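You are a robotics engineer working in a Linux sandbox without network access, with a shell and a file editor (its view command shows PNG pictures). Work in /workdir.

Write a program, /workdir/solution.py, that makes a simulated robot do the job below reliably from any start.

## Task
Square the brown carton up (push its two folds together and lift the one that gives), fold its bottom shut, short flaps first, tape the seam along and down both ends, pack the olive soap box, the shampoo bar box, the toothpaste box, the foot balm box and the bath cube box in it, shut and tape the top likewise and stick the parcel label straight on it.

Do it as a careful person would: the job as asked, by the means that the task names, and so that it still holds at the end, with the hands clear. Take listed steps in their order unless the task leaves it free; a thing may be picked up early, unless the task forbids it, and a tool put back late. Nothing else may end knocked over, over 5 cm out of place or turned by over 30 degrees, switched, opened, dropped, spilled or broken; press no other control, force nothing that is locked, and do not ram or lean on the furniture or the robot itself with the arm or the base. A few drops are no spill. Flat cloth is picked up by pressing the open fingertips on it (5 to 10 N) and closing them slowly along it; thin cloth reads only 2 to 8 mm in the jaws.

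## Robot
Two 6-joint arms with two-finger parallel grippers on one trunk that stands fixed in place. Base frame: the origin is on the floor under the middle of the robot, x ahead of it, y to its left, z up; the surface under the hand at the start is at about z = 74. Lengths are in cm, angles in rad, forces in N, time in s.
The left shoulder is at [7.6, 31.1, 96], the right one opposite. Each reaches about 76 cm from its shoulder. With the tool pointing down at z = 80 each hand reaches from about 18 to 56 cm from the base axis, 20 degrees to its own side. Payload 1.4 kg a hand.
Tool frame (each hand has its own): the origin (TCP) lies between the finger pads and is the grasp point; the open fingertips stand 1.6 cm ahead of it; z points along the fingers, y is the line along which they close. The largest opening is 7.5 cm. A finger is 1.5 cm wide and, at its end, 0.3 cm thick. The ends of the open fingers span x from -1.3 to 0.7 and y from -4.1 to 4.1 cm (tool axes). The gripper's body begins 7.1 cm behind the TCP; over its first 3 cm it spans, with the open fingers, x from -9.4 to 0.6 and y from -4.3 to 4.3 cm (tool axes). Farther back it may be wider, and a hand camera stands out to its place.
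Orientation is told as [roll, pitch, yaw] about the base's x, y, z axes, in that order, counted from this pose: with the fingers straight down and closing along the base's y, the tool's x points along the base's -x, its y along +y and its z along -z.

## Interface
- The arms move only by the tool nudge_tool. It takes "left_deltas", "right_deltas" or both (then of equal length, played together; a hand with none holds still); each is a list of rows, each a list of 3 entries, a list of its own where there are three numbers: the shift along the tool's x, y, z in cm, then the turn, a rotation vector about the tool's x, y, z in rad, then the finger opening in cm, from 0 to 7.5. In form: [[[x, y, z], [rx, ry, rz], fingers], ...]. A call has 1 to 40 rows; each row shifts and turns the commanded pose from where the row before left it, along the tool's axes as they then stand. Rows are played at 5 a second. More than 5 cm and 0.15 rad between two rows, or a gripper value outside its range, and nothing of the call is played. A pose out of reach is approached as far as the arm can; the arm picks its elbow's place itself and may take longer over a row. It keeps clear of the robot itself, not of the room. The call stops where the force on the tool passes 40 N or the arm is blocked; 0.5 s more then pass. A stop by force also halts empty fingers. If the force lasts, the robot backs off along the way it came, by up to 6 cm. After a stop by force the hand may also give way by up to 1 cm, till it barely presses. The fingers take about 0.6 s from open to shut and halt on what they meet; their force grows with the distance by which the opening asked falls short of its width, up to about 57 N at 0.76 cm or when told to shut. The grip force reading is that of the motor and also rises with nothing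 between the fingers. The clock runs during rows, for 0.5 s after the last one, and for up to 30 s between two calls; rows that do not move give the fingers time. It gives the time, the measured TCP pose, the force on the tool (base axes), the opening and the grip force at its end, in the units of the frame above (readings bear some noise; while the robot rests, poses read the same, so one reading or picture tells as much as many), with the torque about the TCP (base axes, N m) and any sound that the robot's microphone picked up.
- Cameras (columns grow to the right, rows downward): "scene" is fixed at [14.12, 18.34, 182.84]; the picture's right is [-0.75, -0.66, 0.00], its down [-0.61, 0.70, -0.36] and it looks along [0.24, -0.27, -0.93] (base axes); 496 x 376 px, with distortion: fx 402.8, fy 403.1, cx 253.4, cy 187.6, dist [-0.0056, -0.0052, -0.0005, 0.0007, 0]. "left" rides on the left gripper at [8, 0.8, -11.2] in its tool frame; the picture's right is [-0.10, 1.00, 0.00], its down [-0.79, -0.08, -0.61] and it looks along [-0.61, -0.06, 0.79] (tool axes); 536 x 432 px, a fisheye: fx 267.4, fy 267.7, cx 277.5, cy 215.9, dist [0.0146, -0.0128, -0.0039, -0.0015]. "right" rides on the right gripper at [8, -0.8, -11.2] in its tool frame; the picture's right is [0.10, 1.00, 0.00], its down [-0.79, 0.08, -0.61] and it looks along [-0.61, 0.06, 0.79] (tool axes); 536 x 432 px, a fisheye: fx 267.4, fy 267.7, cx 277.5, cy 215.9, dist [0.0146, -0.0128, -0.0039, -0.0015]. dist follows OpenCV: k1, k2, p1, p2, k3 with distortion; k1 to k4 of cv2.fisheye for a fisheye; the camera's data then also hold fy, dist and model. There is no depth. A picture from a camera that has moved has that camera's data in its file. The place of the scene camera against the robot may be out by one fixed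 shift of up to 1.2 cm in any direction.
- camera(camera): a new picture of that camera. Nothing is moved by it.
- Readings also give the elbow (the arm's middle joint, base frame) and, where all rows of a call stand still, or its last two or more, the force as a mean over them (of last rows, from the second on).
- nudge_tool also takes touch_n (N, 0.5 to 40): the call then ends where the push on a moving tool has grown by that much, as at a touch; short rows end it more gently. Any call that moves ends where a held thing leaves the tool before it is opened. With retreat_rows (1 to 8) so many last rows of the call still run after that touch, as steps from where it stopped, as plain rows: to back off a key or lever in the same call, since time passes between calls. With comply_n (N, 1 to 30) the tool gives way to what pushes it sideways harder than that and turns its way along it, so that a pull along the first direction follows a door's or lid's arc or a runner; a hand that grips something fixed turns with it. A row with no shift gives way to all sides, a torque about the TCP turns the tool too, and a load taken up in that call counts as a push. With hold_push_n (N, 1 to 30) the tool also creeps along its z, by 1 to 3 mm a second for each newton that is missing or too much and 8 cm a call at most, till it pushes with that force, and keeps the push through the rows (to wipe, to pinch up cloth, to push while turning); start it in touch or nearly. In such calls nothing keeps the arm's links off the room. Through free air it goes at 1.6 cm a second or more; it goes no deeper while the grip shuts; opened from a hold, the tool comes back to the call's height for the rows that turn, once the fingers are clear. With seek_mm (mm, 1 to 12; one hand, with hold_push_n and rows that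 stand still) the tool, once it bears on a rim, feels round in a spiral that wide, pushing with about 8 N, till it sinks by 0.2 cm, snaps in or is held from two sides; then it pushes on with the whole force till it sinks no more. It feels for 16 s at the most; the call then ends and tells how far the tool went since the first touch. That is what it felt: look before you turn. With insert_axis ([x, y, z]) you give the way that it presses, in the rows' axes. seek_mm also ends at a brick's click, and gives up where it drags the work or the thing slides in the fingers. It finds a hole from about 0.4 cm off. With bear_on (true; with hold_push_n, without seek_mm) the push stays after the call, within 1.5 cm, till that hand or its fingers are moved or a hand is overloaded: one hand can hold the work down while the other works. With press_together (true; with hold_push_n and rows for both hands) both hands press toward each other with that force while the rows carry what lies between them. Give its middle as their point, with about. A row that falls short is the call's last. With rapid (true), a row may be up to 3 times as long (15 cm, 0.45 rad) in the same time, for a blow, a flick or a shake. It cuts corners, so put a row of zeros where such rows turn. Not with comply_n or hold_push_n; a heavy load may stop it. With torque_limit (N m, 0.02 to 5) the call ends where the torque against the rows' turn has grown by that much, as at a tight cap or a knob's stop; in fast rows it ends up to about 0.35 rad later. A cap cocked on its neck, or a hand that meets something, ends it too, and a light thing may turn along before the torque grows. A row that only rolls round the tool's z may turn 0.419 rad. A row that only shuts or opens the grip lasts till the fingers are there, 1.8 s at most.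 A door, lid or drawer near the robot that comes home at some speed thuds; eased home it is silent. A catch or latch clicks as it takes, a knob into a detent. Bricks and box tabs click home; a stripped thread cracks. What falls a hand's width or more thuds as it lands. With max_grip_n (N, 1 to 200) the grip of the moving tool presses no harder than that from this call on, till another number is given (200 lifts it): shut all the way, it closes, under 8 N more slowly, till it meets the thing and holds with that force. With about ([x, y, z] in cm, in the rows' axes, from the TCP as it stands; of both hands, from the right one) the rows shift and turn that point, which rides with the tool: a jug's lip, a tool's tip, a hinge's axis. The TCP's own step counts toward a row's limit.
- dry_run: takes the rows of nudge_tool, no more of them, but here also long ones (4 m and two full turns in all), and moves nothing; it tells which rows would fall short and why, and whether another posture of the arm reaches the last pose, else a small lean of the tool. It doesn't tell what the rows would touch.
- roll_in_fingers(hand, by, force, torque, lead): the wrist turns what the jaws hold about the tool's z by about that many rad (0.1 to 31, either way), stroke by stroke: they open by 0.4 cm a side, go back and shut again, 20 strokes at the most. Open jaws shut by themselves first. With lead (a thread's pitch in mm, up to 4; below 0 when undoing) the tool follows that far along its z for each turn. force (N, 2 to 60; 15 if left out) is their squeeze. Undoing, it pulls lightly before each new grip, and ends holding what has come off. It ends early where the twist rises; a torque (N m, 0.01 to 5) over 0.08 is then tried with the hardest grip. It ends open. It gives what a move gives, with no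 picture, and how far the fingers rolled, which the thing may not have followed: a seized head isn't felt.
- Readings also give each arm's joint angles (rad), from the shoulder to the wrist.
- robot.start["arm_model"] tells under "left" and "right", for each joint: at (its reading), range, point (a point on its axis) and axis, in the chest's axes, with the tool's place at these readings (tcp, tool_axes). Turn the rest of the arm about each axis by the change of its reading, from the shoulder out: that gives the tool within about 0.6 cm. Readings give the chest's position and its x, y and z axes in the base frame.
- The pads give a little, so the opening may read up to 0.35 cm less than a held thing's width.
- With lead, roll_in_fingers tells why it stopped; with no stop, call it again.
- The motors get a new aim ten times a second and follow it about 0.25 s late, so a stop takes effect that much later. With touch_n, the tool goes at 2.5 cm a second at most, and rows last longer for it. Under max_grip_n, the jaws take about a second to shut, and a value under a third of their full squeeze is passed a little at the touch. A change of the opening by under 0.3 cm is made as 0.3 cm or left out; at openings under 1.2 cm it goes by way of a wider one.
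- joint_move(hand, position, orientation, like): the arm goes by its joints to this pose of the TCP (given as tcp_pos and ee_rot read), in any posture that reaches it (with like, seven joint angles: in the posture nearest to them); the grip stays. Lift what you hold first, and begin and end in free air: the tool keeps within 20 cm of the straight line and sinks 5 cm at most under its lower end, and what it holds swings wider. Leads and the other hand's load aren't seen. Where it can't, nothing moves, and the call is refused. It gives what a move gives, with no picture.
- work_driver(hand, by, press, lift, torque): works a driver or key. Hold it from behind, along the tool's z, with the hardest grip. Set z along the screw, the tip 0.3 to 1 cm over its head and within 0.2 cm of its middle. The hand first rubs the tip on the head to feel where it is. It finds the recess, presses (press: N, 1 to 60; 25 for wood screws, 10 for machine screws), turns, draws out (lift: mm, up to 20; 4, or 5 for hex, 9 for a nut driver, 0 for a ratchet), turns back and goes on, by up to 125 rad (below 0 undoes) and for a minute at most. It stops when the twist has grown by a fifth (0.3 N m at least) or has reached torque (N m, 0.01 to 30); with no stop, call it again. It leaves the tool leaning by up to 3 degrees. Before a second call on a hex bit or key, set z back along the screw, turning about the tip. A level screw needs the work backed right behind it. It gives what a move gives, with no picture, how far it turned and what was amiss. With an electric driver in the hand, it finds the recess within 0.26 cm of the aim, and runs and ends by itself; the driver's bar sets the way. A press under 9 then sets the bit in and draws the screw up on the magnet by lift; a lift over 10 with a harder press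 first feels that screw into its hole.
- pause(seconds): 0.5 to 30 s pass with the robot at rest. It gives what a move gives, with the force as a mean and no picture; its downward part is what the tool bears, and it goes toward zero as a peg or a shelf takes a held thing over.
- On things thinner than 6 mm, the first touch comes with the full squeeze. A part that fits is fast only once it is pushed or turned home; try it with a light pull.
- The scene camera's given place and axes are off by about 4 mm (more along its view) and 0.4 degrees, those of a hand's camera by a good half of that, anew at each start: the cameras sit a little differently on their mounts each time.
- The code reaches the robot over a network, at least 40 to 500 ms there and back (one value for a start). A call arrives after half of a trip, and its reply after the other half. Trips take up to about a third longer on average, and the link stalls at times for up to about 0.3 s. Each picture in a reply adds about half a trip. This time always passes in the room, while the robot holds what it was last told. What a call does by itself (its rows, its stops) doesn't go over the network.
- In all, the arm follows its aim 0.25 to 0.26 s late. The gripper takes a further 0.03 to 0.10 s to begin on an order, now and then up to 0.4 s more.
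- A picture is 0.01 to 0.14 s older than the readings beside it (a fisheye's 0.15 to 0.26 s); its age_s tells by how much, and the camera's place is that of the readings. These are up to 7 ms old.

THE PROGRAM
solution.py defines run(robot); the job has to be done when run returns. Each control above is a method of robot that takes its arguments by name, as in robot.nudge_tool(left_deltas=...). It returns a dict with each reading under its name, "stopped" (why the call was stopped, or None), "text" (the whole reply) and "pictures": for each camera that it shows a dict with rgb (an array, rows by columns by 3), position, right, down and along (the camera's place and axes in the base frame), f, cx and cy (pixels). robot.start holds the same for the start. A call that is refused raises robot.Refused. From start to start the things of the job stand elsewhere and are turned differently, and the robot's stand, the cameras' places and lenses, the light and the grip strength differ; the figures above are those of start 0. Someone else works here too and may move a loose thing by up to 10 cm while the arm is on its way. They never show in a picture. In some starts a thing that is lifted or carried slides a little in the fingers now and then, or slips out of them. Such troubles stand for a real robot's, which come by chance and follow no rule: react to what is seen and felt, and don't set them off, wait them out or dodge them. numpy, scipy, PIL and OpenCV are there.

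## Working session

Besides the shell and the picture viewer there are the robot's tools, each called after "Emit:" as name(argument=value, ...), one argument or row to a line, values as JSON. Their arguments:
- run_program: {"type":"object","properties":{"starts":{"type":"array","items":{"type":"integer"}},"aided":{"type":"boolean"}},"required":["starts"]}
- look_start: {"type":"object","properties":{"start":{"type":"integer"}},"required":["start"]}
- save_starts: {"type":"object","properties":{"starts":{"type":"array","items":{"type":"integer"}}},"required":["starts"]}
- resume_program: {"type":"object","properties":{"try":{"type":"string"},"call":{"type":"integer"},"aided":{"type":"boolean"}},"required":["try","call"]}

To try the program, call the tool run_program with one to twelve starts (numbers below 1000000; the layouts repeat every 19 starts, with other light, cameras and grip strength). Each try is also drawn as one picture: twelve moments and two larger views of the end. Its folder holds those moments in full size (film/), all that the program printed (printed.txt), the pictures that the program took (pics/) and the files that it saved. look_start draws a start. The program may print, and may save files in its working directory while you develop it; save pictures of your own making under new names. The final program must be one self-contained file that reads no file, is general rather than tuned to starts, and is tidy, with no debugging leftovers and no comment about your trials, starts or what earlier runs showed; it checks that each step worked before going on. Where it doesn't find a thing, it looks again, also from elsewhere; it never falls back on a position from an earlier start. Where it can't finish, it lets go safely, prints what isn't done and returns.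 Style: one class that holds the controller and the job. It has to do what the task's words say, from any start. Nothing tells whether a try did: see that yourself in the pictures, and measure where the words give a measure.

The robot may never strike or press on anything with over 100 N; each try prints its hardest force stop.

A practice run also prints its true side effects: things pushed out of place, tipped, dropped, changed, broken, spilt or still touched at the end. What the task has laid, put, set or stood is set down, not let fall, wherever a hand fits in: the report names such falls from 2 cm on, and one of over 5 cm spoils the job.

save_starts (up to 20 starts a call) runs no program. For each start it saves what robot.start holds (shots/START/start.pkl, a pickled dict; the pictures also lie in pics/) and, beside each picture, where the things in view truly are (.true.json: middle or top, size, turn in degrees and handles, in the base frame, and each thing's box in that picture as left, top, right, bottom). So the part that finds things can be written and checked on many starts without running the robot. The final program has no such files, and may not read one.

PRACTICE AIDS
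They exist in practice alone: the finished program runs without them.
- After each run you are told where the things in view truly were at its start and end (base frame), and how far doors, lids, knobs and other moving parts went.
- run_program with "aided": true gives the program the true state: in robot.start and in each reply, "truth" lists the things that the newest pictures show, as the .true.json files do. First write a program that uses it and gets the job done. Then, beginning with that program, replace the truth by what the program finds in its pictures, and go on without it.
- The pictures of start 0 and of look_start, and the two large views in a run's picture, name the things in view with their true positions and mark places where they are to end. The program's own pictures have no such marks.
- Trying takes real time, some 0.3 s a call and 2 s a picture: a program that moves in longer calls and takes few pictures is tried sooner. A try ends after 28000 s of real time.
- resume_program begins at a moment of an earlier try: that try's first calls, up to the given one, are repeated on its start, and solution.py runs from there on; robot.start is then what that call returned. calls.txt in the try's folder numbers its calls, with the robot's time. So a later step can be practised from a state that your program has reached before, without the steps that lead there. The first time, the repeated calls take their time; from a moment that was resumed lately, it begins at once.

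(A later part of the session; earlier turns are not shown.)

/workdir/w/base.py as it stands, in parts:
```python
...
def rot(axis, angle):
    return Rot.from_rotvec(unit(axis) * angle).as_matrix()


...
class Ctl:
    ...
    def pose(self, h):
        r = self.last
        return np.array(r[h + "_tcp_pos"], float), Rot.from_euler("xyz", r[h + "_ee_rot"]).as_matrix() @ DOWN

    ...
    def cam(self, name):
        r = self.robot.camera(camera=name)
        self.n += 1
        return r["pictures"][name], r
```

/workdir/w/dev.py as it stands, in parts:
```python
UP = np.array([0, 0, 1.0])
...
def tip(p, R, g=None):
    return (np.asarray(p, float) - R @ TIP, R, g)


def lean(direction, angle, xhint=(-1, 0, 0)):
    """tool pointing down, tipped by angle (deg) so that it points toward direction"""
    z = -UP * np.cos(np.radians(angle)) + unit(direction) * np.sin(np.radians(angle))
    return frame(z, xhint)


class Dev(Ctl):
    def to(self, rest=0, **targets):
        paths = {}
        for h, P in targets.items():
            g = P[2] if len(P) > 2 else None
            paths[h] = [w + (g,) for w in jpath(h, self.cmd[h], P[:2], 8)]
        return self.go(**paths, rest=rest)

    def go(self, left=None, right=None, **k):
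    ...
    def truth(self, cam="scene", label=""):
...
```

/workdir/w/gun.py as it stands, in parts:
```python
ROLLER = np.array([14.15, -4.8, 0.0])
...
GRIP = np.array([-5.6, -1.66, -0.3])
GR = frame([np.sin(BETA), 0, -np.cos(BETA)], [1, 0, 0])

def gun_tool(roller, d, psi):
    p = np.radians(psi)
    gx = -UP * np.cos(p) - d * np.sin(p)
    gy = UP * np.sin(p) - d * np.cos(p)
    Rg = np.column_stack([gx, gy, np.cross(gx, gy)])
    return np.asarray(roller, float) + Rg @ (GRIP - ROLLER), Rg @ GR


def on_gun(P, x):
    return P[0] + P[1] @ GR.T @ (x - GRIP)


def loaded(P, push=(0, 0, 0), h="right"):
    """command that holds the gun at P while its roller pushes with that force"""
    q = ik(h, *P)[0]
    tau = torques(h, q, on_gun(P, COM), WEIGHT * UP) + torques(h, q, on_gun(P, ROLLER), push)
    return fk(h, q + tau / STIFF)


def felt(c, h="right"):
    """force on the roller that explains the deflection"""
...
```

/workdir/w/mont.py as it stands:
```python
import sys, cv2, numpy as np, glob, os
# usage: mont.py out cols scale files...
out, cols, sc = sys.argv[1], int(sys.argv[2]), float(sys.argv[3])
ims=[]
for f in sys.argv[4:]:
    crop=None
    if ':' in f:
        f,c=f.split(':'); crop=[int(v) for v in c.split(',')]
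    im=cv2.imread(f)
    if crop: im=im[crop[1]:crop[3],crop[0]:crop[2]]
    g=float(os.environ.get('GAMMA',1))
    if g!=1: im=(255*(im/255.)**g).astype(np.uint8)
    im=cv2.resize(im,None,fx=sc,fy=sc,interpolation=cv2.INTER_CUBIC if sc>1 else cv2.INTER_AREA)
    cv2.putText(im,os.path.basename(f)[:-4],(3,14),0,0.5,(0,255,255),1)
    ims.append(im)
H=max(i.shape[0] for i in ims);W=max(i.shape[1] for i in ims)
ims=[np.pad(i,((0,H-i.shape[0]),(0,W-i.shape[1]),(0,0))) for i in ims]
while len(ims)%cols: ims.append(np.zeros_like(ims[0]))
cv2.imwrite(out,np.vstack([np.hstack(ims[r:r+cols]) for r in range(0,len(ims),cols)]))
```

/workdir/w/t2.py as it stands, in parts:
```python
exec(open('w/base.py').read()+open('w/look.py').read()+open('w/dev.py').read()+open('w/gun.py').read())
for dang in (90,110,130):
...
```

Emit:
run_program(
  starts=[18],
  aided=true,
)

```text
start 18: the program ran to its end; ended at 52 s after 30 calls; force stops 0; side effects: kit carton left is still touched; tape gun is still touched; picture: runs/010_start18/film.png
truly, at the start (base frame, cm): brown carton middle [29.0, -17.0, 74.2], turned -90.0 degrees; olive soap box middle [19.8, 8.0, 75.5], turned 22.0 degrees; brown carton inside top [24.5, -17.0, 82.3], turned -90.0 degrees; shampoo bar box middle [48.9, 11.4, 75.5], turned -55.0 degrees; toothpaste box middle [22.4, 17.0, 75.5], turned 14.0 degrees; foot balm box middle [52.3, -9.2, 75.8], turned -37.0 degrees; bath cube box middle [38.0, 0.4, 75.6], turned 54.0 degrees; parcel label middle [51.0, -45.0, 81.5], turned -90.0 degrees; brown carton back wall middle [29.0, -33.0, 75.1], turned to 178.0 degrees (shut 90.0, open 0.0); brown carton back top flap middle [38.1, -33.0, 75.1], turned to 0.0 degrees (shut 90.0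, open 0.0); brown carton left wall middle [29.0, -13.5, 74.8], turned to 2.0 degrees (shut 90.0, open 0.0); brown carton front top flap middle [38.1, -17.0, 74.2], turned to 0.0 degrees (shut 90.0, open 0.0); brown carton left top flap middle [37.7, -13.5, 74.8], turned to 0.0 degrees (shut 90.0, open 0.0); brown carton back bottom flap middle [19.9, -33.0, 75.1], turned to 0.0 degrees (shut 90.0, open 0.0); brown carton front bottom flap middle [19.9, -17.0, 74.2], turned to 0.0 degrees (shut 90.0, open 0.0); brown carton left bottom flap middle [20.3, -13.5, 74.8], turned to 0.0 degrees (shut 90.0, open 0.0)
truly, at the end (base frame, cm): brown carton middle [29.8, -18.7, 74.2], turned -91.0 degrees; brown carton inside top [25.4, -18.7, 82.3], turned -91.0 degrees; shampoo bar box middle [48.9, 11.4, 75.5], turned -55.0 degrees; toothpaste box middle [22.4, 17.0, 75.5], turned 14.0 degrees; foot balm box middle [52.3, -9.2, 75.8], turned -37.0 degrees; bath cube box middle [38.0, 0.4, 75.6], turned 54.0 degrees; parcel label middle [51.0, -45.0, 81.5], turned -90.0 degrees; brown carton left wall middle [29.9, -15.2, 74.8], turned to 2.0 degrees (shut 90.0, open 0.0); brown carton left bottom flap middle [21.1, -15.1, 74.8], turned to 0.0 degrees (shut 90.0, open 0.0); blue tape gun middle [38.2, -34.6, 104.4], turned 73.0 degrees; brown carton front bottom flap middle [20.7, -18.6, 74.2], turned to 0.0 degrees (shut 90.0, open 0.0); brown carton left top flap middle [38.6, -15.3, 74.8], turned to 0.0 degrees (shut 90.0, open 0.0); brown carton front top flap middle [39.0, -18.8, 74.2], turned to 0.0 degrees (shut 90.0, open 0.0); brown carton back wall middle [29.7, -34.7, 75.1], turned to 178.0 degrees (shut 90.0, open 0.0); brown carton back bottom flap middle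 [20.5, -34.6, 75.1], turned to 0.0 degrees (shut 90.0, open 0.0); brown carton back top flap middle [38.8, -34.8, 75.1], turned to 0.5 degrees (shut 90.0, open 0.0)
truly, parts that move: brown carton back wall turns from 90 (shut) to 0 (open) degrees: 178 at the start, 178 to 178 on the way, 178 at the end; brown carton back top flap turns from 90 (shut) to 0 (open) degrees: 0 at the start, 0 to 0.5 on the way, 0.5 at the end; brown carton left wall turns from 90 (shut) to 0 (open) degrees: 2 at the start, 2 to 2 on the way, 2 at the end; brown carton front top flap turns from 90 (shut) to 0 (open) degrees: 0 at the start, 0 to 0 on the way, 0 at the end; brown carton left top flap turns from 90 (shut) to 0 (open) degrees: 0 at the start, 0 to 0 on the way, 0 at the end; brown carton back bottom flap turns from 90 (shut) to 0 (open) degrees: 0 at the start, 0 to 0 on the way, 0 at the end; brown carton front bottom flap turns from 90 (shut) to 0 (open) degrees: 0 at the start, 0 to 0 on the way, 0 at the end; brown carton left bottom flap turns from 90 (shut) to 0 (open) degrees: 0 at the start, 0 to 0 on the way, 0 at the end
[1] l p=(26.3 -9.3 86.2) e=(-0.1 0.1 0.2) re=(-0.2 -0.2 0.1) F=(0.8 1.3 0.6) g=0.0 
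[1] r p=(26.8 -61.1 88.8) e=(0.2 0.1 0.2) re=(-0.3 0.3 0.1) F=(-0.1 -1.1 0.5) g=6.0 
[2] l p=(27.4 -11.3 76.5) e=(0.9 -1.9 2.5) re=(-5.0 -2.8 0.3) F=(-1.4 1.3 4.9) g=0.0 
[2] r p=(26.7 -61.2 77.0) e=(-0.0 0.0 0.4) re=(-0.2 0.3 0.1) F=(0.8 2.5 1.8) g=6.0 
[3] r p=(26.8 -61.2 77.0) e=(0.1 -0.0 0.4) re=(-0.0 0.1 -0.2) F=(0.5 -0.3 1.1) g=2.17 
[4] r p=(26.5 -61.3 88.4) e=(-1.3 -0.0 -1.8) re=(-0.2 4.6 0.1) F=(0.0 -0.9 -4.9) g=2.17 
   T5  bbf=0 bw=178 fbf=0 ftf=0 lbf=0 ltf=0 lw=2 ([29.8, -18.7, 74.2], -91.0, 0) ('in', [25.4, -18.7, 82.3], -91.0)
[6] r p=(37.9 -39.8 110.5) e=(-0.7 0.2 -3.8) re=(4.5 7.0 -0.7) F=(0.2 -0.8 -3.6) g=2.17 
7 roller [0.1 0.  2.3] want [0. 0. 2.] 10 f [-2.1  0.3  2.8] []
9 roller [-0.6  0.5 -0.4] want [0. 0. 0.] 10 f [-1.5  0.4  6.4] []
11 roller [-0.4  2.7 -0.4] want [0. 3. 0.] 10 f [ 1.2 -0.3  2.9] []
13 roller [-1.   3.2 -0.8] want [0. 3. 0.] 10 f [-1.  -0.1 12.6] []
15 roller [-0.8  5.2 -0.5] want [0. 6. 0.] 10 f [-0.1 -0.7 11.4] []
17 roller [-1.2 10.9 -0.6] want [ 0. 12.  0.] 10 f [-2.1 -0.4 14.4] []
   T19  btf=0 bw=178 fbf=0 ftf=0 lbf=0 ltf=0 lw=2 ([29.8, -18.7, 74.2], -91.0, 0) ('in', [25.4, -18.7, 82.3], -91.0)
{'name': 'blue tape gun', 'centre': [37.7, -31.0, 91.4], 'size': [30.7, 12.5, 5.8], 'yaw': -76.0, 'tilt': 93, 'foot_top_z': [75.0, 107.9], 'handles': [[37.2, -27.3, 100.2]]} ['blue tape gun']
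20 roller [-0.1 13.1  1.9] want [ 0. 13.  2.] 10 f [-0.1  0.2 -0.1] []
22 roller [ 0.1 13.9  3.9] want [ 0. 14.  4.] 0 f [ 1.7 -0.1 -2. ] []
24 roller [ 0.1 13.8  5.1] want [ 0. 14.  5.] -15 f [-1.1 -0.6  1.2] []
26 roller [ 0.1 13.8  9. ] want [ 0. 14.  9.] -15 f [ 0.4  0.1 -0.1] []
28 roller [ 0.3 13.8 15. ] want [ 0. 14. 15.] -15 f [ 0.8  0.2 -0.4] []
   T30  bbf=0 bw=178 fbf=0 ftf=0 lbf=0 ltf=0 lw=2 ([29.8, -18.7, 74.2], -91.0, 0) ('in', [25.4, -18.7, 82.3], -91.0)
{'name': 'blue tape gun', 'centre': [38.2, -34.6, 104.4], 'size': [30.7, 12.5, 5.8], 'yaw': 73.0, 'tilt': 95, 'foot_top_z': [87.8, 121.0], 'handles': [[37.5, -35.2, 113.8]]} ['blue tape gun']
```

```bash
cd /workdir; P=runs/010_start18/pics; ls $P | tr '\n' ' '; GAMMA=0.7 python3 w/mont.py w/m.png 3 1 $(ls $P/*_left.png | sed -n '3p;4p;7p;8p;9p;12p')
```

```text
000_left.json 000_left.png 000_right.json 000_right.png 000_scene.json 000_scene.png 007_scene.json 007_scene.png 011_left.json 011_left.png 014_left.json 014_left.png 016_left.json 016_left.png 019_left.json 019_left.png 021_left.json 021_left.png 023_left.json 023_left.png 025_scene.json 025_scene.png 027_left.json 027_left.png 030_left.json 030_left.png 032_left.json 032_left.png 035_left.json 035_left.png 037_left.json 037_left.png 038_scene.json 038_scene.png 
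```

View /workdir/w/m.png

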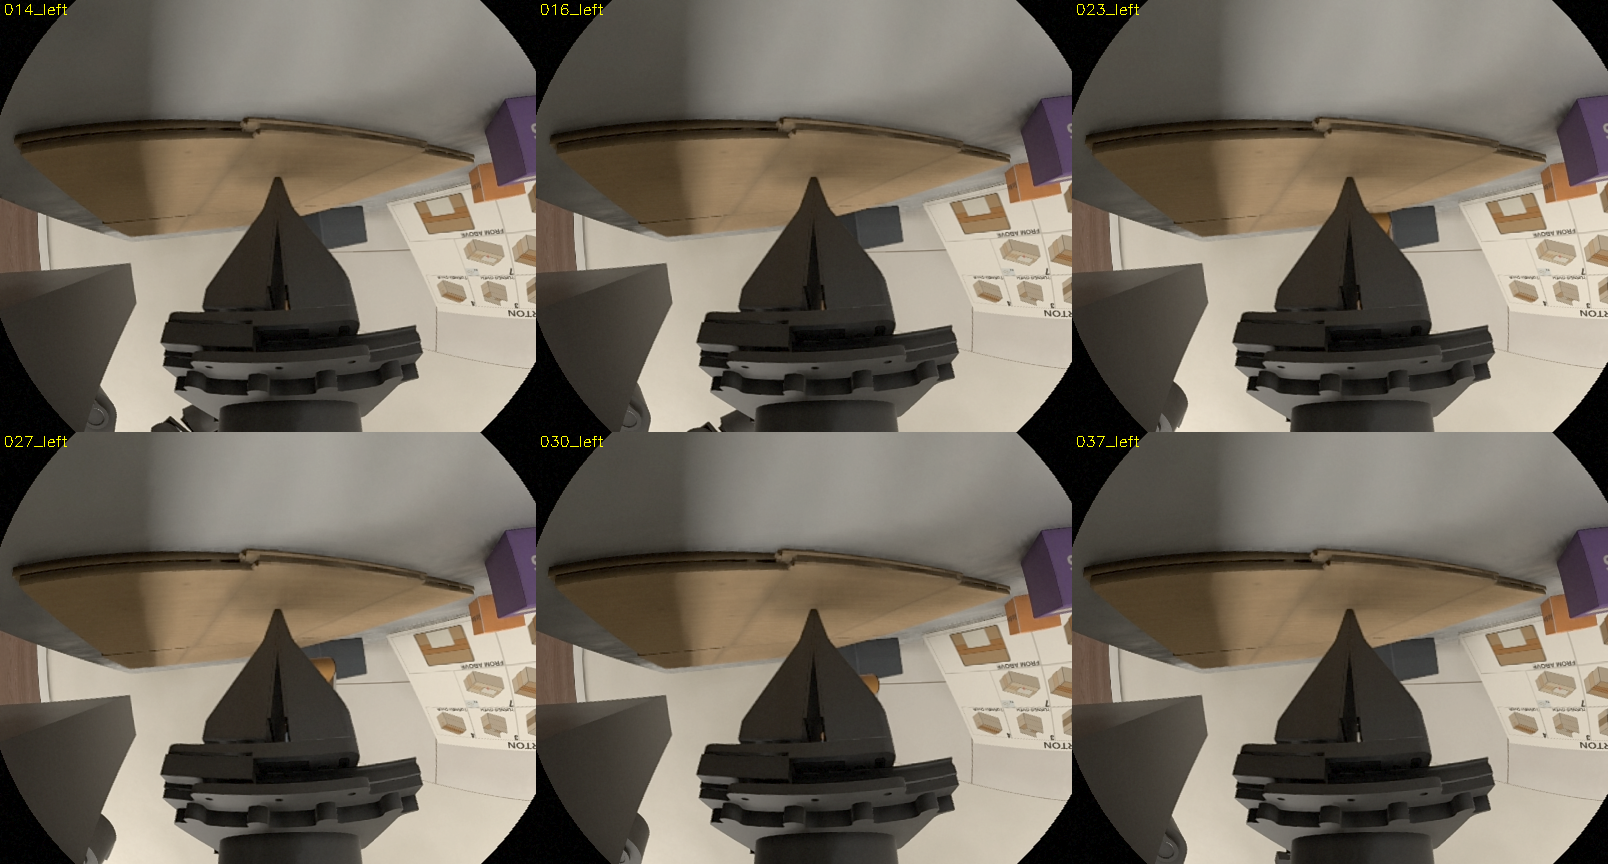

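```bash
cd /workdir; P=runs/010_start18/pics; GAMMA=0.8 python3 w/mont.py w/m.png 2 3 $P/025_scene.png:240,100,496,300 $P/038_scene.png:240,100,496,300; python3 -c "
import cv2;print(cv2.imread('runs/010_start18/film/10_52s.png').shape)" ; ls runs/010_start18/film
```

```text
(400, 640, 3)
00_0s.png
01_6s.png
02_12s.png
03_13s.png
04_20s.png
05_27s.png
06_37s.png
07_38s.png
08_44s.png
09_49s.png
10_52s.png
11_52s.png
```

View /workdir/w/m.png

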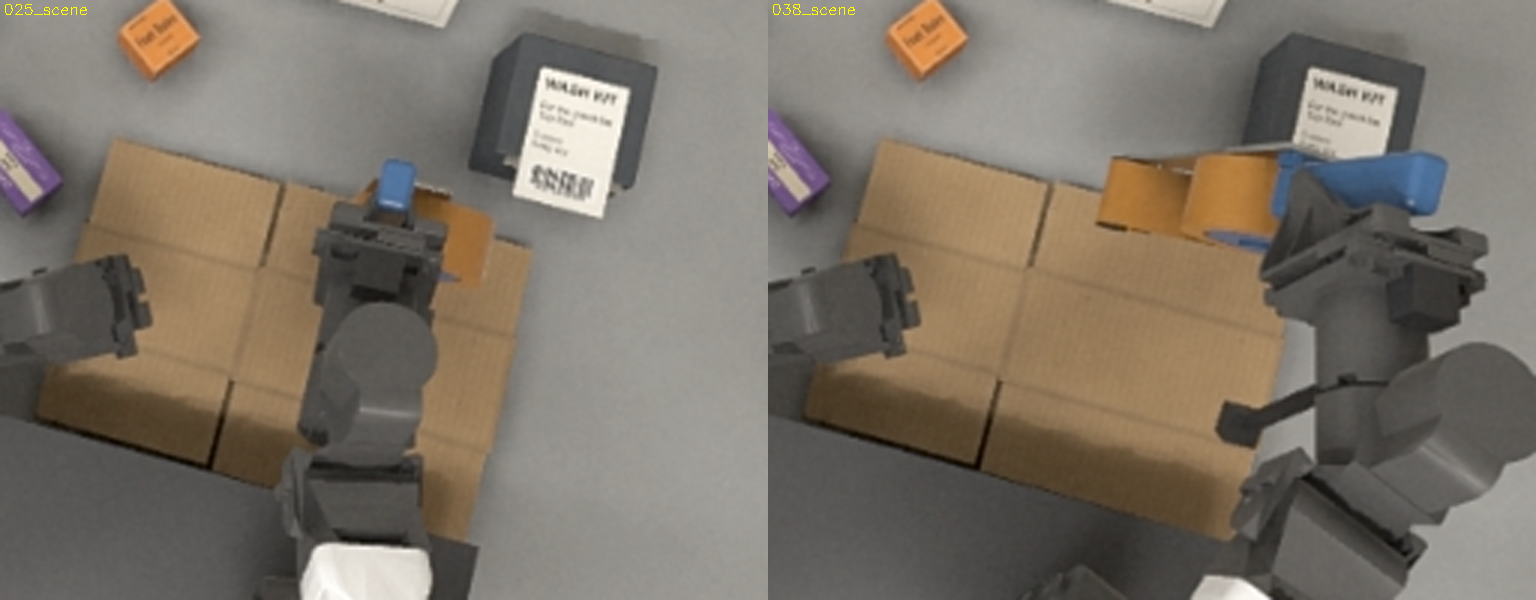

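View /workdir/runs/010_start18/film.png

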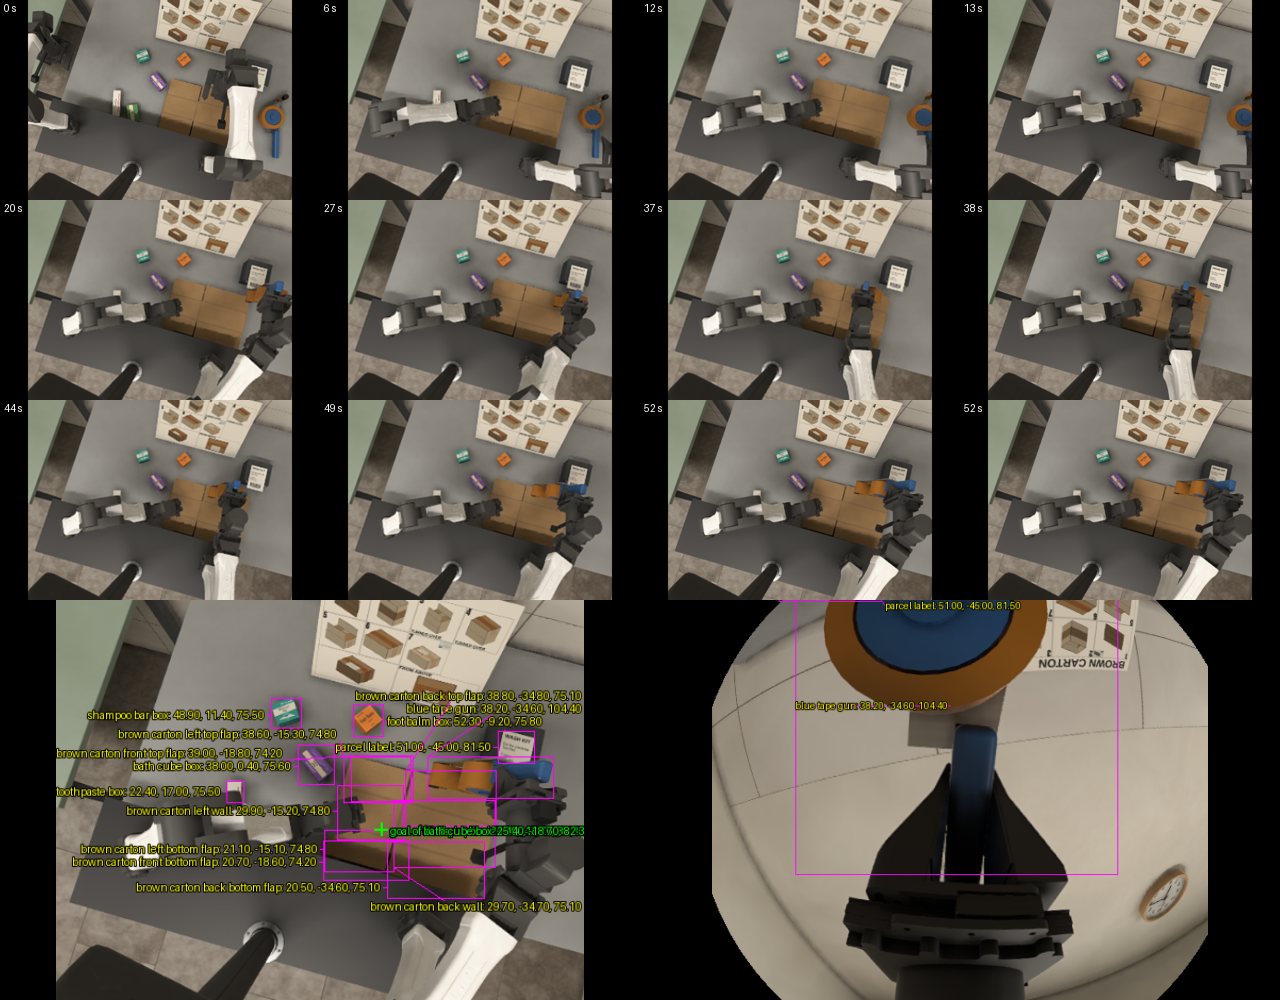

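```bash
cd /workdir; ls runs/003_start0/pics/*.png runs/004_start0/pics/*.png runs/007_start18/pics/*.png | tr '\n' ' '; GAMMA=0.7 python3 w/mont.py w/m.png 5 0.55 $(ls runs/004_start0/pics/*.png runs/007_start18/pics/*.png | grep -v 000_ | head -30)
```

```text
runs/003_start0/pics/000_left.png runs/003_start0/pics/000_right.png runs/003_start0/pics/000_scene.png runs/003_start0/pics/019_right.png runs/003_start0/pics/022_right.png runs/003_start0/pics/025_right.png runs/003_start0/pics/028_right.png runs/003_start0/pics/031_right.png runs/003_start0/pics/034_right.png runs/003_start0/pics/038_right.png runs/003_start0/pics/041_right.png runs/003_start0/pics/044_right.png runs/003_start0/pics/047_right.png runs/003_start0/pics/050_right.png runs/003_start0/pics/053_left.png runs/003_start0/pics/055_left.png runs/003_start0/pics/058_left.png runs/004_start0/pics/000_left.png runs/004_start0/pics/000_right.png runs/004_start0/pics/000_scene.png runs/004_start0/pics/004_left.png runs/004_start0/pics/005_right.png runs/004_start0/pics/007_left.png runs/004_start0/pics/010_left.png runs/004_start0/pics/011_right.png runs/004_start0/pics/014_left.png runs/004_start0/pics/015_scene.png runs/007_start18/pics/000_left.png runs/007_start18/pics/000_right.png runs/007_start18/pics/000_scene.png runs/007_start18/pics/003_right.png runs/007_start18/pics/008_right.png runs/007_start18/pics/010_right.png runs/007_start18/pics/011_scene.png runs/007_start18/pics/014_scene.png runs/007_start18/pics/016_left.png runs/007_start18/pics/021_left.png 
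```

View /workdir/w/m.png

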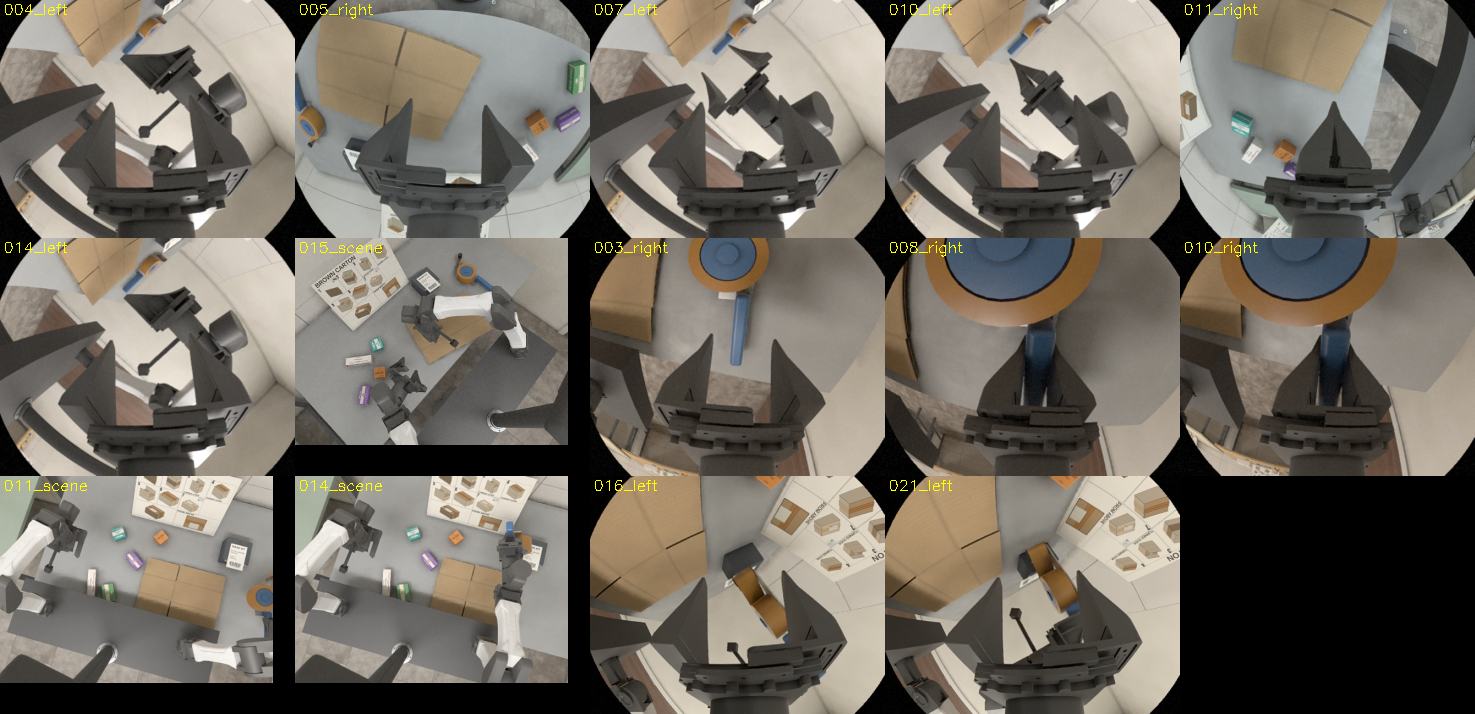

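```bash
cd /workdir; GAMMA=0.7 python3 w/mont.py w/m.png 4 0.75 $(ls runs/003_start0/pics/*.png | grep -v 000_ | head -12)
```

```text
(no output)
```

View /workdir/w/m.png

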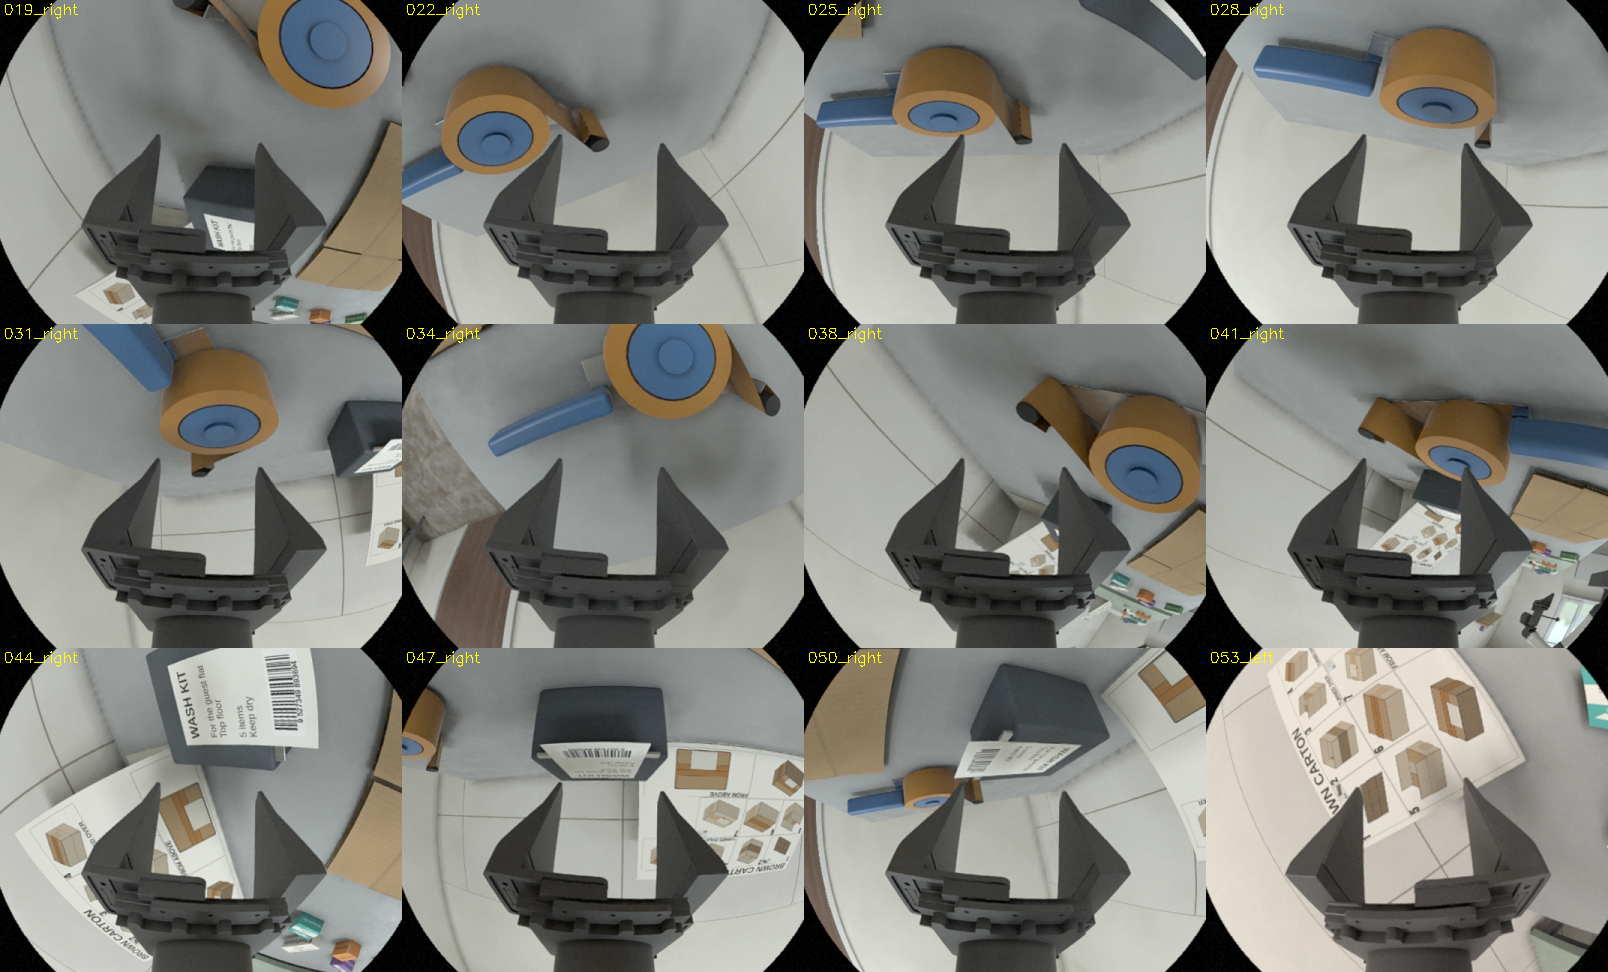

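```bash
cd /workdir; P=runs/003_start0/pics; GAMMA=0.55 python3 w/mont.py w/m.png 3 4 $P/022_right.png:170,100,300,220 $P/025_right.png:210,90,340,210 $P/034_right.png:406,20,536,140 $P/038_right.png:270,50,400,170 $P/041_right.png:190,70,320,190 $P/019_right.png:220,0,350,120
```

```text
(no output)
```

View /workdir/w/m.png

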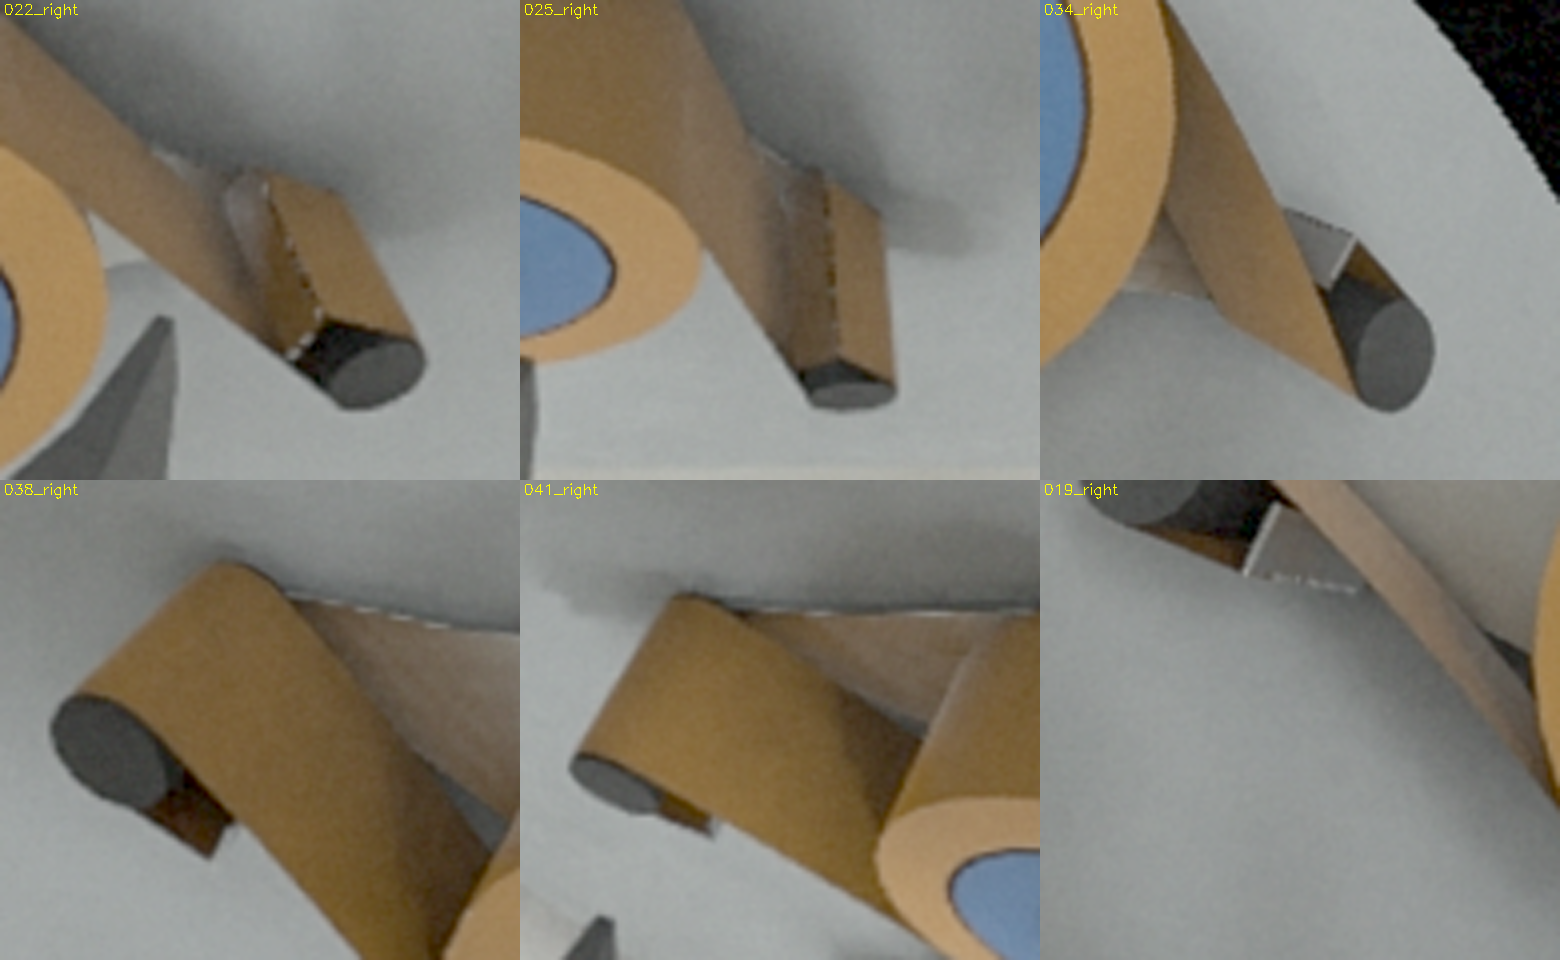

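View /workdir/w/board.png

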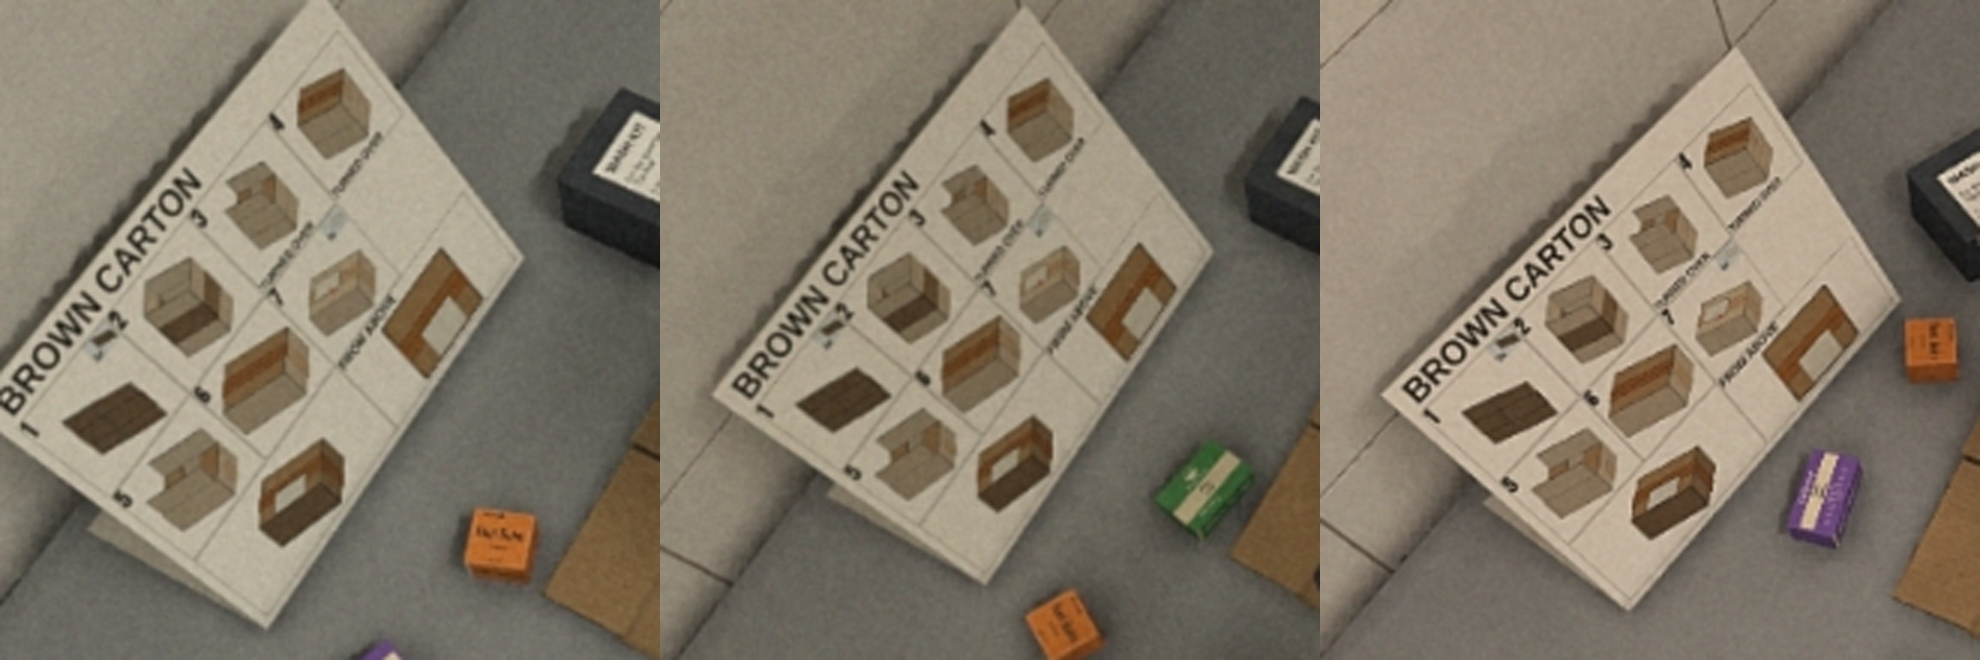

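```bash
cd /workdir; python3 - <<'E'
s=open('w/gun.py').read()
s=s.replace("def gun_tool(roller, d, psi):","def gun_tool(roller, d, psi, lev=0):").replace("    Rg = np.column_stack([gx, gy, np.cross(gx, gy)])\n","    Rg = rot(d, np.radians(lev)) @ np.column_stack([gx, gy, np.cross(gx, gy)])\n")
open('w/gun.py','w').write(s)
E
cat > w/e9.py <<'E'

def run(robot):
    c = Dev(robot)
    G = np.array([31.9, -58.6, 76.9]); Rg = rot(UP, np.radians(16))
    p, R = G + rot(UP, np.radians(10)) @ GRIP, Rg @ GR
    RL = lean([0.45, -0.9, 0], 50, [-0.45, 0.9, 0])
    c.to(right=(p + 12 * UP, R, 6.0), left=tip([30, -9, 84], RL, 7.5))
    c.go(right=(p, R), step=2)
    c.go(right=(None, None, 0.0), rest=4, step=1)
    c.go(right=loaded((p + 12 * UP, R)), step=2, rest=3)
    T = c.truth()
    d = np.array([0, 1.0, 0])
    A = np.array([37.5, -34, 76.3])
    def put(r, psi, push=(0, 0, 0), pic=False, step=1, rest=3):
        P = gun_tool(r, d, psi, 3.5)
        c.go(right=loaded(P, push), step=step, rest=rest, say=False)
        f, tau = felt(c)
        M = c.pose("right")
        g = [t for t in c.last["truth"] if "gun" in t["name"]]
        print(c.n, "roller", np.round(on_gun(M, ROLLER) - A, 1), "want", np.round(r - A, 1), psi, "f", np.round(f, 1), g and (g[0]["tilt"], g[0]["foot_top_z"][0]), [l for l in c.last["text"].split("\n") if "_" not in l and "chest" not in l and "allow" not in l])
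        if pic:
            c.cam("left")
    c.to(right=loaded(gun_tool(A + 14 * UP, d, 30)), rest=3)
    for psi in (30, 55, -15, -36):
        put(A + 4 * UP, psi, step=2)
        put(A, psi, -8 * UP, rest=10, pic=True)
        put(A + 5 * d, psi, -8 * UP, step=0.5)
        put(A + 4 * UP + 6 * d, psi, pic=True)
        c.truth()
E
cat w/base.py w/look.py w/dev.py w/gun.py w/e9.py > solution.py
```

```text
(no output)
```

Emit:
run_program(
  starts=[18],
  aided=true,
)

```text
start 18: the program ran to its end; ended at 72 s after 34 calls; force stops 0; side effects: tape gun is still touched; picture: runs/011_start18/film.png
truly, at the start (base frame, cm): brown carton middle [29.0, -17.0, 74.2], turned -90.0 degrees; olive soap box middle [19.8, 8.0, 75.5], turned 22.0 degrees; brown carton inside top [24.5, -17.0, 82.3], turned -90.0 degrees; shampoo bar box middle [48.9, 11.4, 75.5], turned -55.0 degrees; toothpaste box middle [22.4, 17.0, 75.5], turned 14.0 degrees; foot balm box middle [52.3, -9.2, 75.8], turned -37.0 degrees; bath cube box middle [38.0, 0.4, 75.6], turned 54.0 degrees; parcel label middle [51.0, -45.0, 81.5], turned -90.0 degrees; brown carton back wall middle [29.0, -33.0, 75.1], turned to 178.0 degrees (shut 90.0, open 0.0); brown carton back top flap middle [38.1, -33.0, 75.1], turned to 0.0 degrees (shut 90.0, open 0.0); brown carton left wall middle [29.0, -13.5, 74.8], turned to 2.0 degrees (shut 90.0, open 0.0); brown carton front top flap middle [38.1, -17.0, 74.2], turned to 0.0 degrees (shut 90.0, open 0.0); brown carton left top flap middle [37.7, -13.5, 74.8], turned to 0.0 degrees (shut 90.0, open 0.0); brown carton back bottom flap middle [19.9, -33.0, 75.1], turned to 0.0 degrees (shut 90.0, open 0.0); brown carton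 front bottom flap middle [19.9, -17.0, 74.2], turned to 0.0 degrees (shut 90.0, open 0.0); brown carton left bottom flap middle [20.3, -13.5, 74.8], turned to 0.0 degrees (shut 90.0, open 0.0)
truly, at the end (base frame, cm): brown carton middle [29.0, -17.0, 74.2], turned -90.0 degrees; olive soap box middle [19.8, 8.0, 75.5], turned 22.0 degrees; brown carton inside top [24.5, -17.0, 82.3], turned -90.0 degrees; shampoo bar box middle [48.9, 11.4, 75.5], turned -55.0 degrees; toothpaste box middle [22.4, 17.0, 75.5], turned 14.0 degrees; foot balm box middle [52.3, -9.2, 75.8], turned -37.0 degrees; bath cube box middle [38.0, 0.4, 75.6], turned 54.0 degrees; parcel label middle [51.0, -45.0, 81.5], turned -90.0 degrees; blue tape gun middle [37.2, -46.4, 95.5], turned 85.0 degrees; brown carton left wall middle [29.0, -13.5, 74.8], turned to 2.0 degrees (shut 90.0, open 0.0); brown carton left top flap middle [37.7, -13.5, 74.8], turned to 0.0 degrees (shut 90.0, open 0.0); brown carton left bottom flap middle [20.3, -13.5, 74.8], turned to 0.0 degrees (shut 90.0, open 0.0); brown carton front top flap middle [38.1, -17.0, 74.2], turned to 0.0 degrees (shut 90.0, open 0.0); brown carton front bottom flap middle [19.9, -17.0, 74.2], turned to -0.0 degrees (shut 90.0, open 0.0); brown carton back wall middle [29.0, -33.0, 75.1], turned to 178.0 degrees (shut 90.0, open 0.0); brown carton back top flap middle [38.1, -33.0, 75.1], turned to 0.5 degrees (shut 90.0, open 0.0)
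truly, parts that move: brown carton back wall turns from 90 (shut) to 0 (open) degrees: 178 at the start, 178 to 178 on the way, 178 at the end; brown carton back top flap turns from 90 (shut) to 0 (open) degrees: 0 at the start, 0 to 0.5 on the way, 0.5 at the end; brown carton left wall turns from 90 (shut) to 0 (open) degrees: 2 at the start, 2 to 2 on the way, 2 at the end; brown carton front top flap turns from 90 (shut) to 0 (open) degrees: 0 at the start, 0 to 0 on the way, 0 at the end; brown carton left top flap turns from 90 (shut) to 0 (open) degrees: 0 at the start, 0 to 0 on the way, 0 at the end; brown carton back bottom flap turns from 90 (shut) to 0 (open) degrees: 0 at the start, 0 to 0 on the way, 0 at the end; brown carton front bottom flap turns from 90 (shut) to 0 (open) degrees: 0 at the start, 0 to 0 on the way, -0 at the end; brown carton left bottom flap turns from 90 (shut) to 0 (open) degrees: 0 at the start, 0 to 0 on the way, 0 at the end
61.4 76.8) e=(0.0 -0.2 0.2) re=(-0.3 0.2 0.0) F=(-0.9 1.4 1.4) g=6.0 
[3] r p=(26.8 -61.4 76.8) e=(0.1 -0.2 0.2) re=(0.0 -0.1 -0.3) F=(0.1 0.7 0.2) g=2.17 
[4] r p=(26.6 -61.3 88.3) e=(-1.2 -0.0 -1.9) re=(-0.2 4.6 0.1) F=(0.2 -0.2 -5.0) g=2.17 
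   T5  btf=0 bw=178 fbf=0 ftf=0 lbf=0 ltf=0 lw=2 ([29.0, -17.0, 74.2], -90.0, 0) ('in', [24.5, -17.0, 82.3], -90.0)
[6] r p=(37.9 -26.9 109.1) e=(-0.4 0.1 -2.8) re=(-0.4 5.8 0.8) F=(0.4 0.2 -3.8) g=2.17 
7 roller [-0.  -0.   4.1] want [0. 0. 4.] 30 f [-1.1  0.5  1.4] (90, 78.7) []
8 roller [-0.1  0.7 -0.2] want [0. 0. 0.] 30 f [-3.4  2.3 11.6] (90, 74.7) []
10 roller [-0.4  4.4  0.1] want [0. 5. 0.] 30 f [-1.6  0.6  9.7] (89, 74.7) []
11 roller [0.1 6.  3.9] want [0. 6. 4.] 30 f [ 1.  -0.4 -1.5] (89, 78.4) []
   T13  btf=0 bw=178 fbf=-0 ftf=0 lbf=0 ltf=0 lw=2 ([29.0, -17.0, 74.2], -90.0, 0) ('in', [24.5, -17.0, 82.3], -90.0)
14 roller [-0.2  0.   4.1] want [0. 0. 4.] 55 f [-2.5  1.7  0.9] (89, 78.4) []
15 roller [-0.1  1.   1.6] want [0. 0. 0.] 55 f [-14.3   9.   13. ] (89, 75.9) ['right hand out of reach, approached as far as the arm can: row 3 (row 3: the arm would meet the other arm; short by 0.4 cm and 0.017 rad)']
17 roller [-0.1  1.   1.5] want [0. 5. 0.] 55 f [ 20.9 -19.4  -7.4] (88, 75.8) ['right hand out of reach, approached as far as the arm can: row 1 (row 1: the arm would meet the other arm; short by 0.3 cm and 0.0 rad)']
18 roller [-0.6 -0.7  9.4] want [0. 6. 4.] 55 f [ 19.1 -17.8  -0.3] (89, 83.7) []
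   T20  btf=0 bw=178 fbf=-0 ftf=0 lbf=0 ltf=0 lw=2 ([29.0, -17.0, 74.2], -90.0, 0) ('in', [24.5, -17.0, 82.3], -90.0)
21 roller [-0.5 -6.2 10. ] want [0. 0. 4.] -15 f [-50.5 -13.5  54.9] (92, 83.6) []
22 roller [-3.9 -6.9  3.1] want [0. 0. 0.] -15 f [-51.1 -13.3  73.3] (86, 76.3) []
24 roller [-4.5 -2.1  2.1] want [0. 5. 0.] -15 f [-53.4 -17.3  84.7] (84, 75.3) []
25 roller [-0.1 -0.2  9.5] want [0. 6. 4.] -15 f [-52.8 -17.4  61.1] (92, 83.0) []
   T27  btf=0 bw=178 fbf=-0 ftf=0 lbf=0 ltf=0 lw=2 ([29.0, -17.0, 74.2], -90.0, 0) ('in', [24.5, -17.0, 82.3], -90.0)
28 roller [-0.7 -6.5 10. ] want [0. 0. 4.] -36 f [-72.8 -33.8  47.9] (91, 79.9) []
29 roller [ -1.4 -10.2   2.9] want [0. 0. 0.] -36 f [-68.4 -25.6  61. ] (90, 74.0) []
31 roller [-1.5 -4.7  2.1] want [0. 5. 0.] -36 f [-82.4 -37.4  77.3] (89, 73.0) []
32 roller [-0.6 -0.7  9.1] want [0. 6. 4.] -36 f [-78.6 -43.6  56.4] (91, 79.0) []
   T34  btf=0 bw=178 fbf=-0 ftf=0 lbf=0 ltf=0 lw=2 ([29.0, -17.0, 74.2], -90.0, 0) ('in', [24.5, -17.0, 82.3], -90.0)
```

```bash
cd /workdir; P=runs/011_start18/pics; ls $P/*.png | tr '\n' ' '; GAMMA=0.7 python3 w/mont.py w/m.png 3 1 $(ls $P/*_left.png | sed -n '2p;3p;4p;8p;9p') $(ls $P/*_scene.png | tail -1)
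```

```text
runs/011_start18/pics/000_left.png runs/011_start18/pics/000_right.png runs/011_start18/pics/000_scene.png runs/011_start18/pics/007_scene.png runs/011_start18/pics/013_left.png runs/011_start18/pics/017_left.png runs/011_start18/pics/018_scene.png runs/011_start18/pics/021_left.png runs/011_start18/pics/025_left.png runs/011_start18/pics/026_scene.png runs/011_start18/pics/030_left.png runs/011_start18/pics/034_left.png runs/011_start18/pics/035_scene.png runs/011_start18/pics/039_left.png runs/011_start18/pics/043_left.png runs/011_start18/pics/044_scene.png 
```

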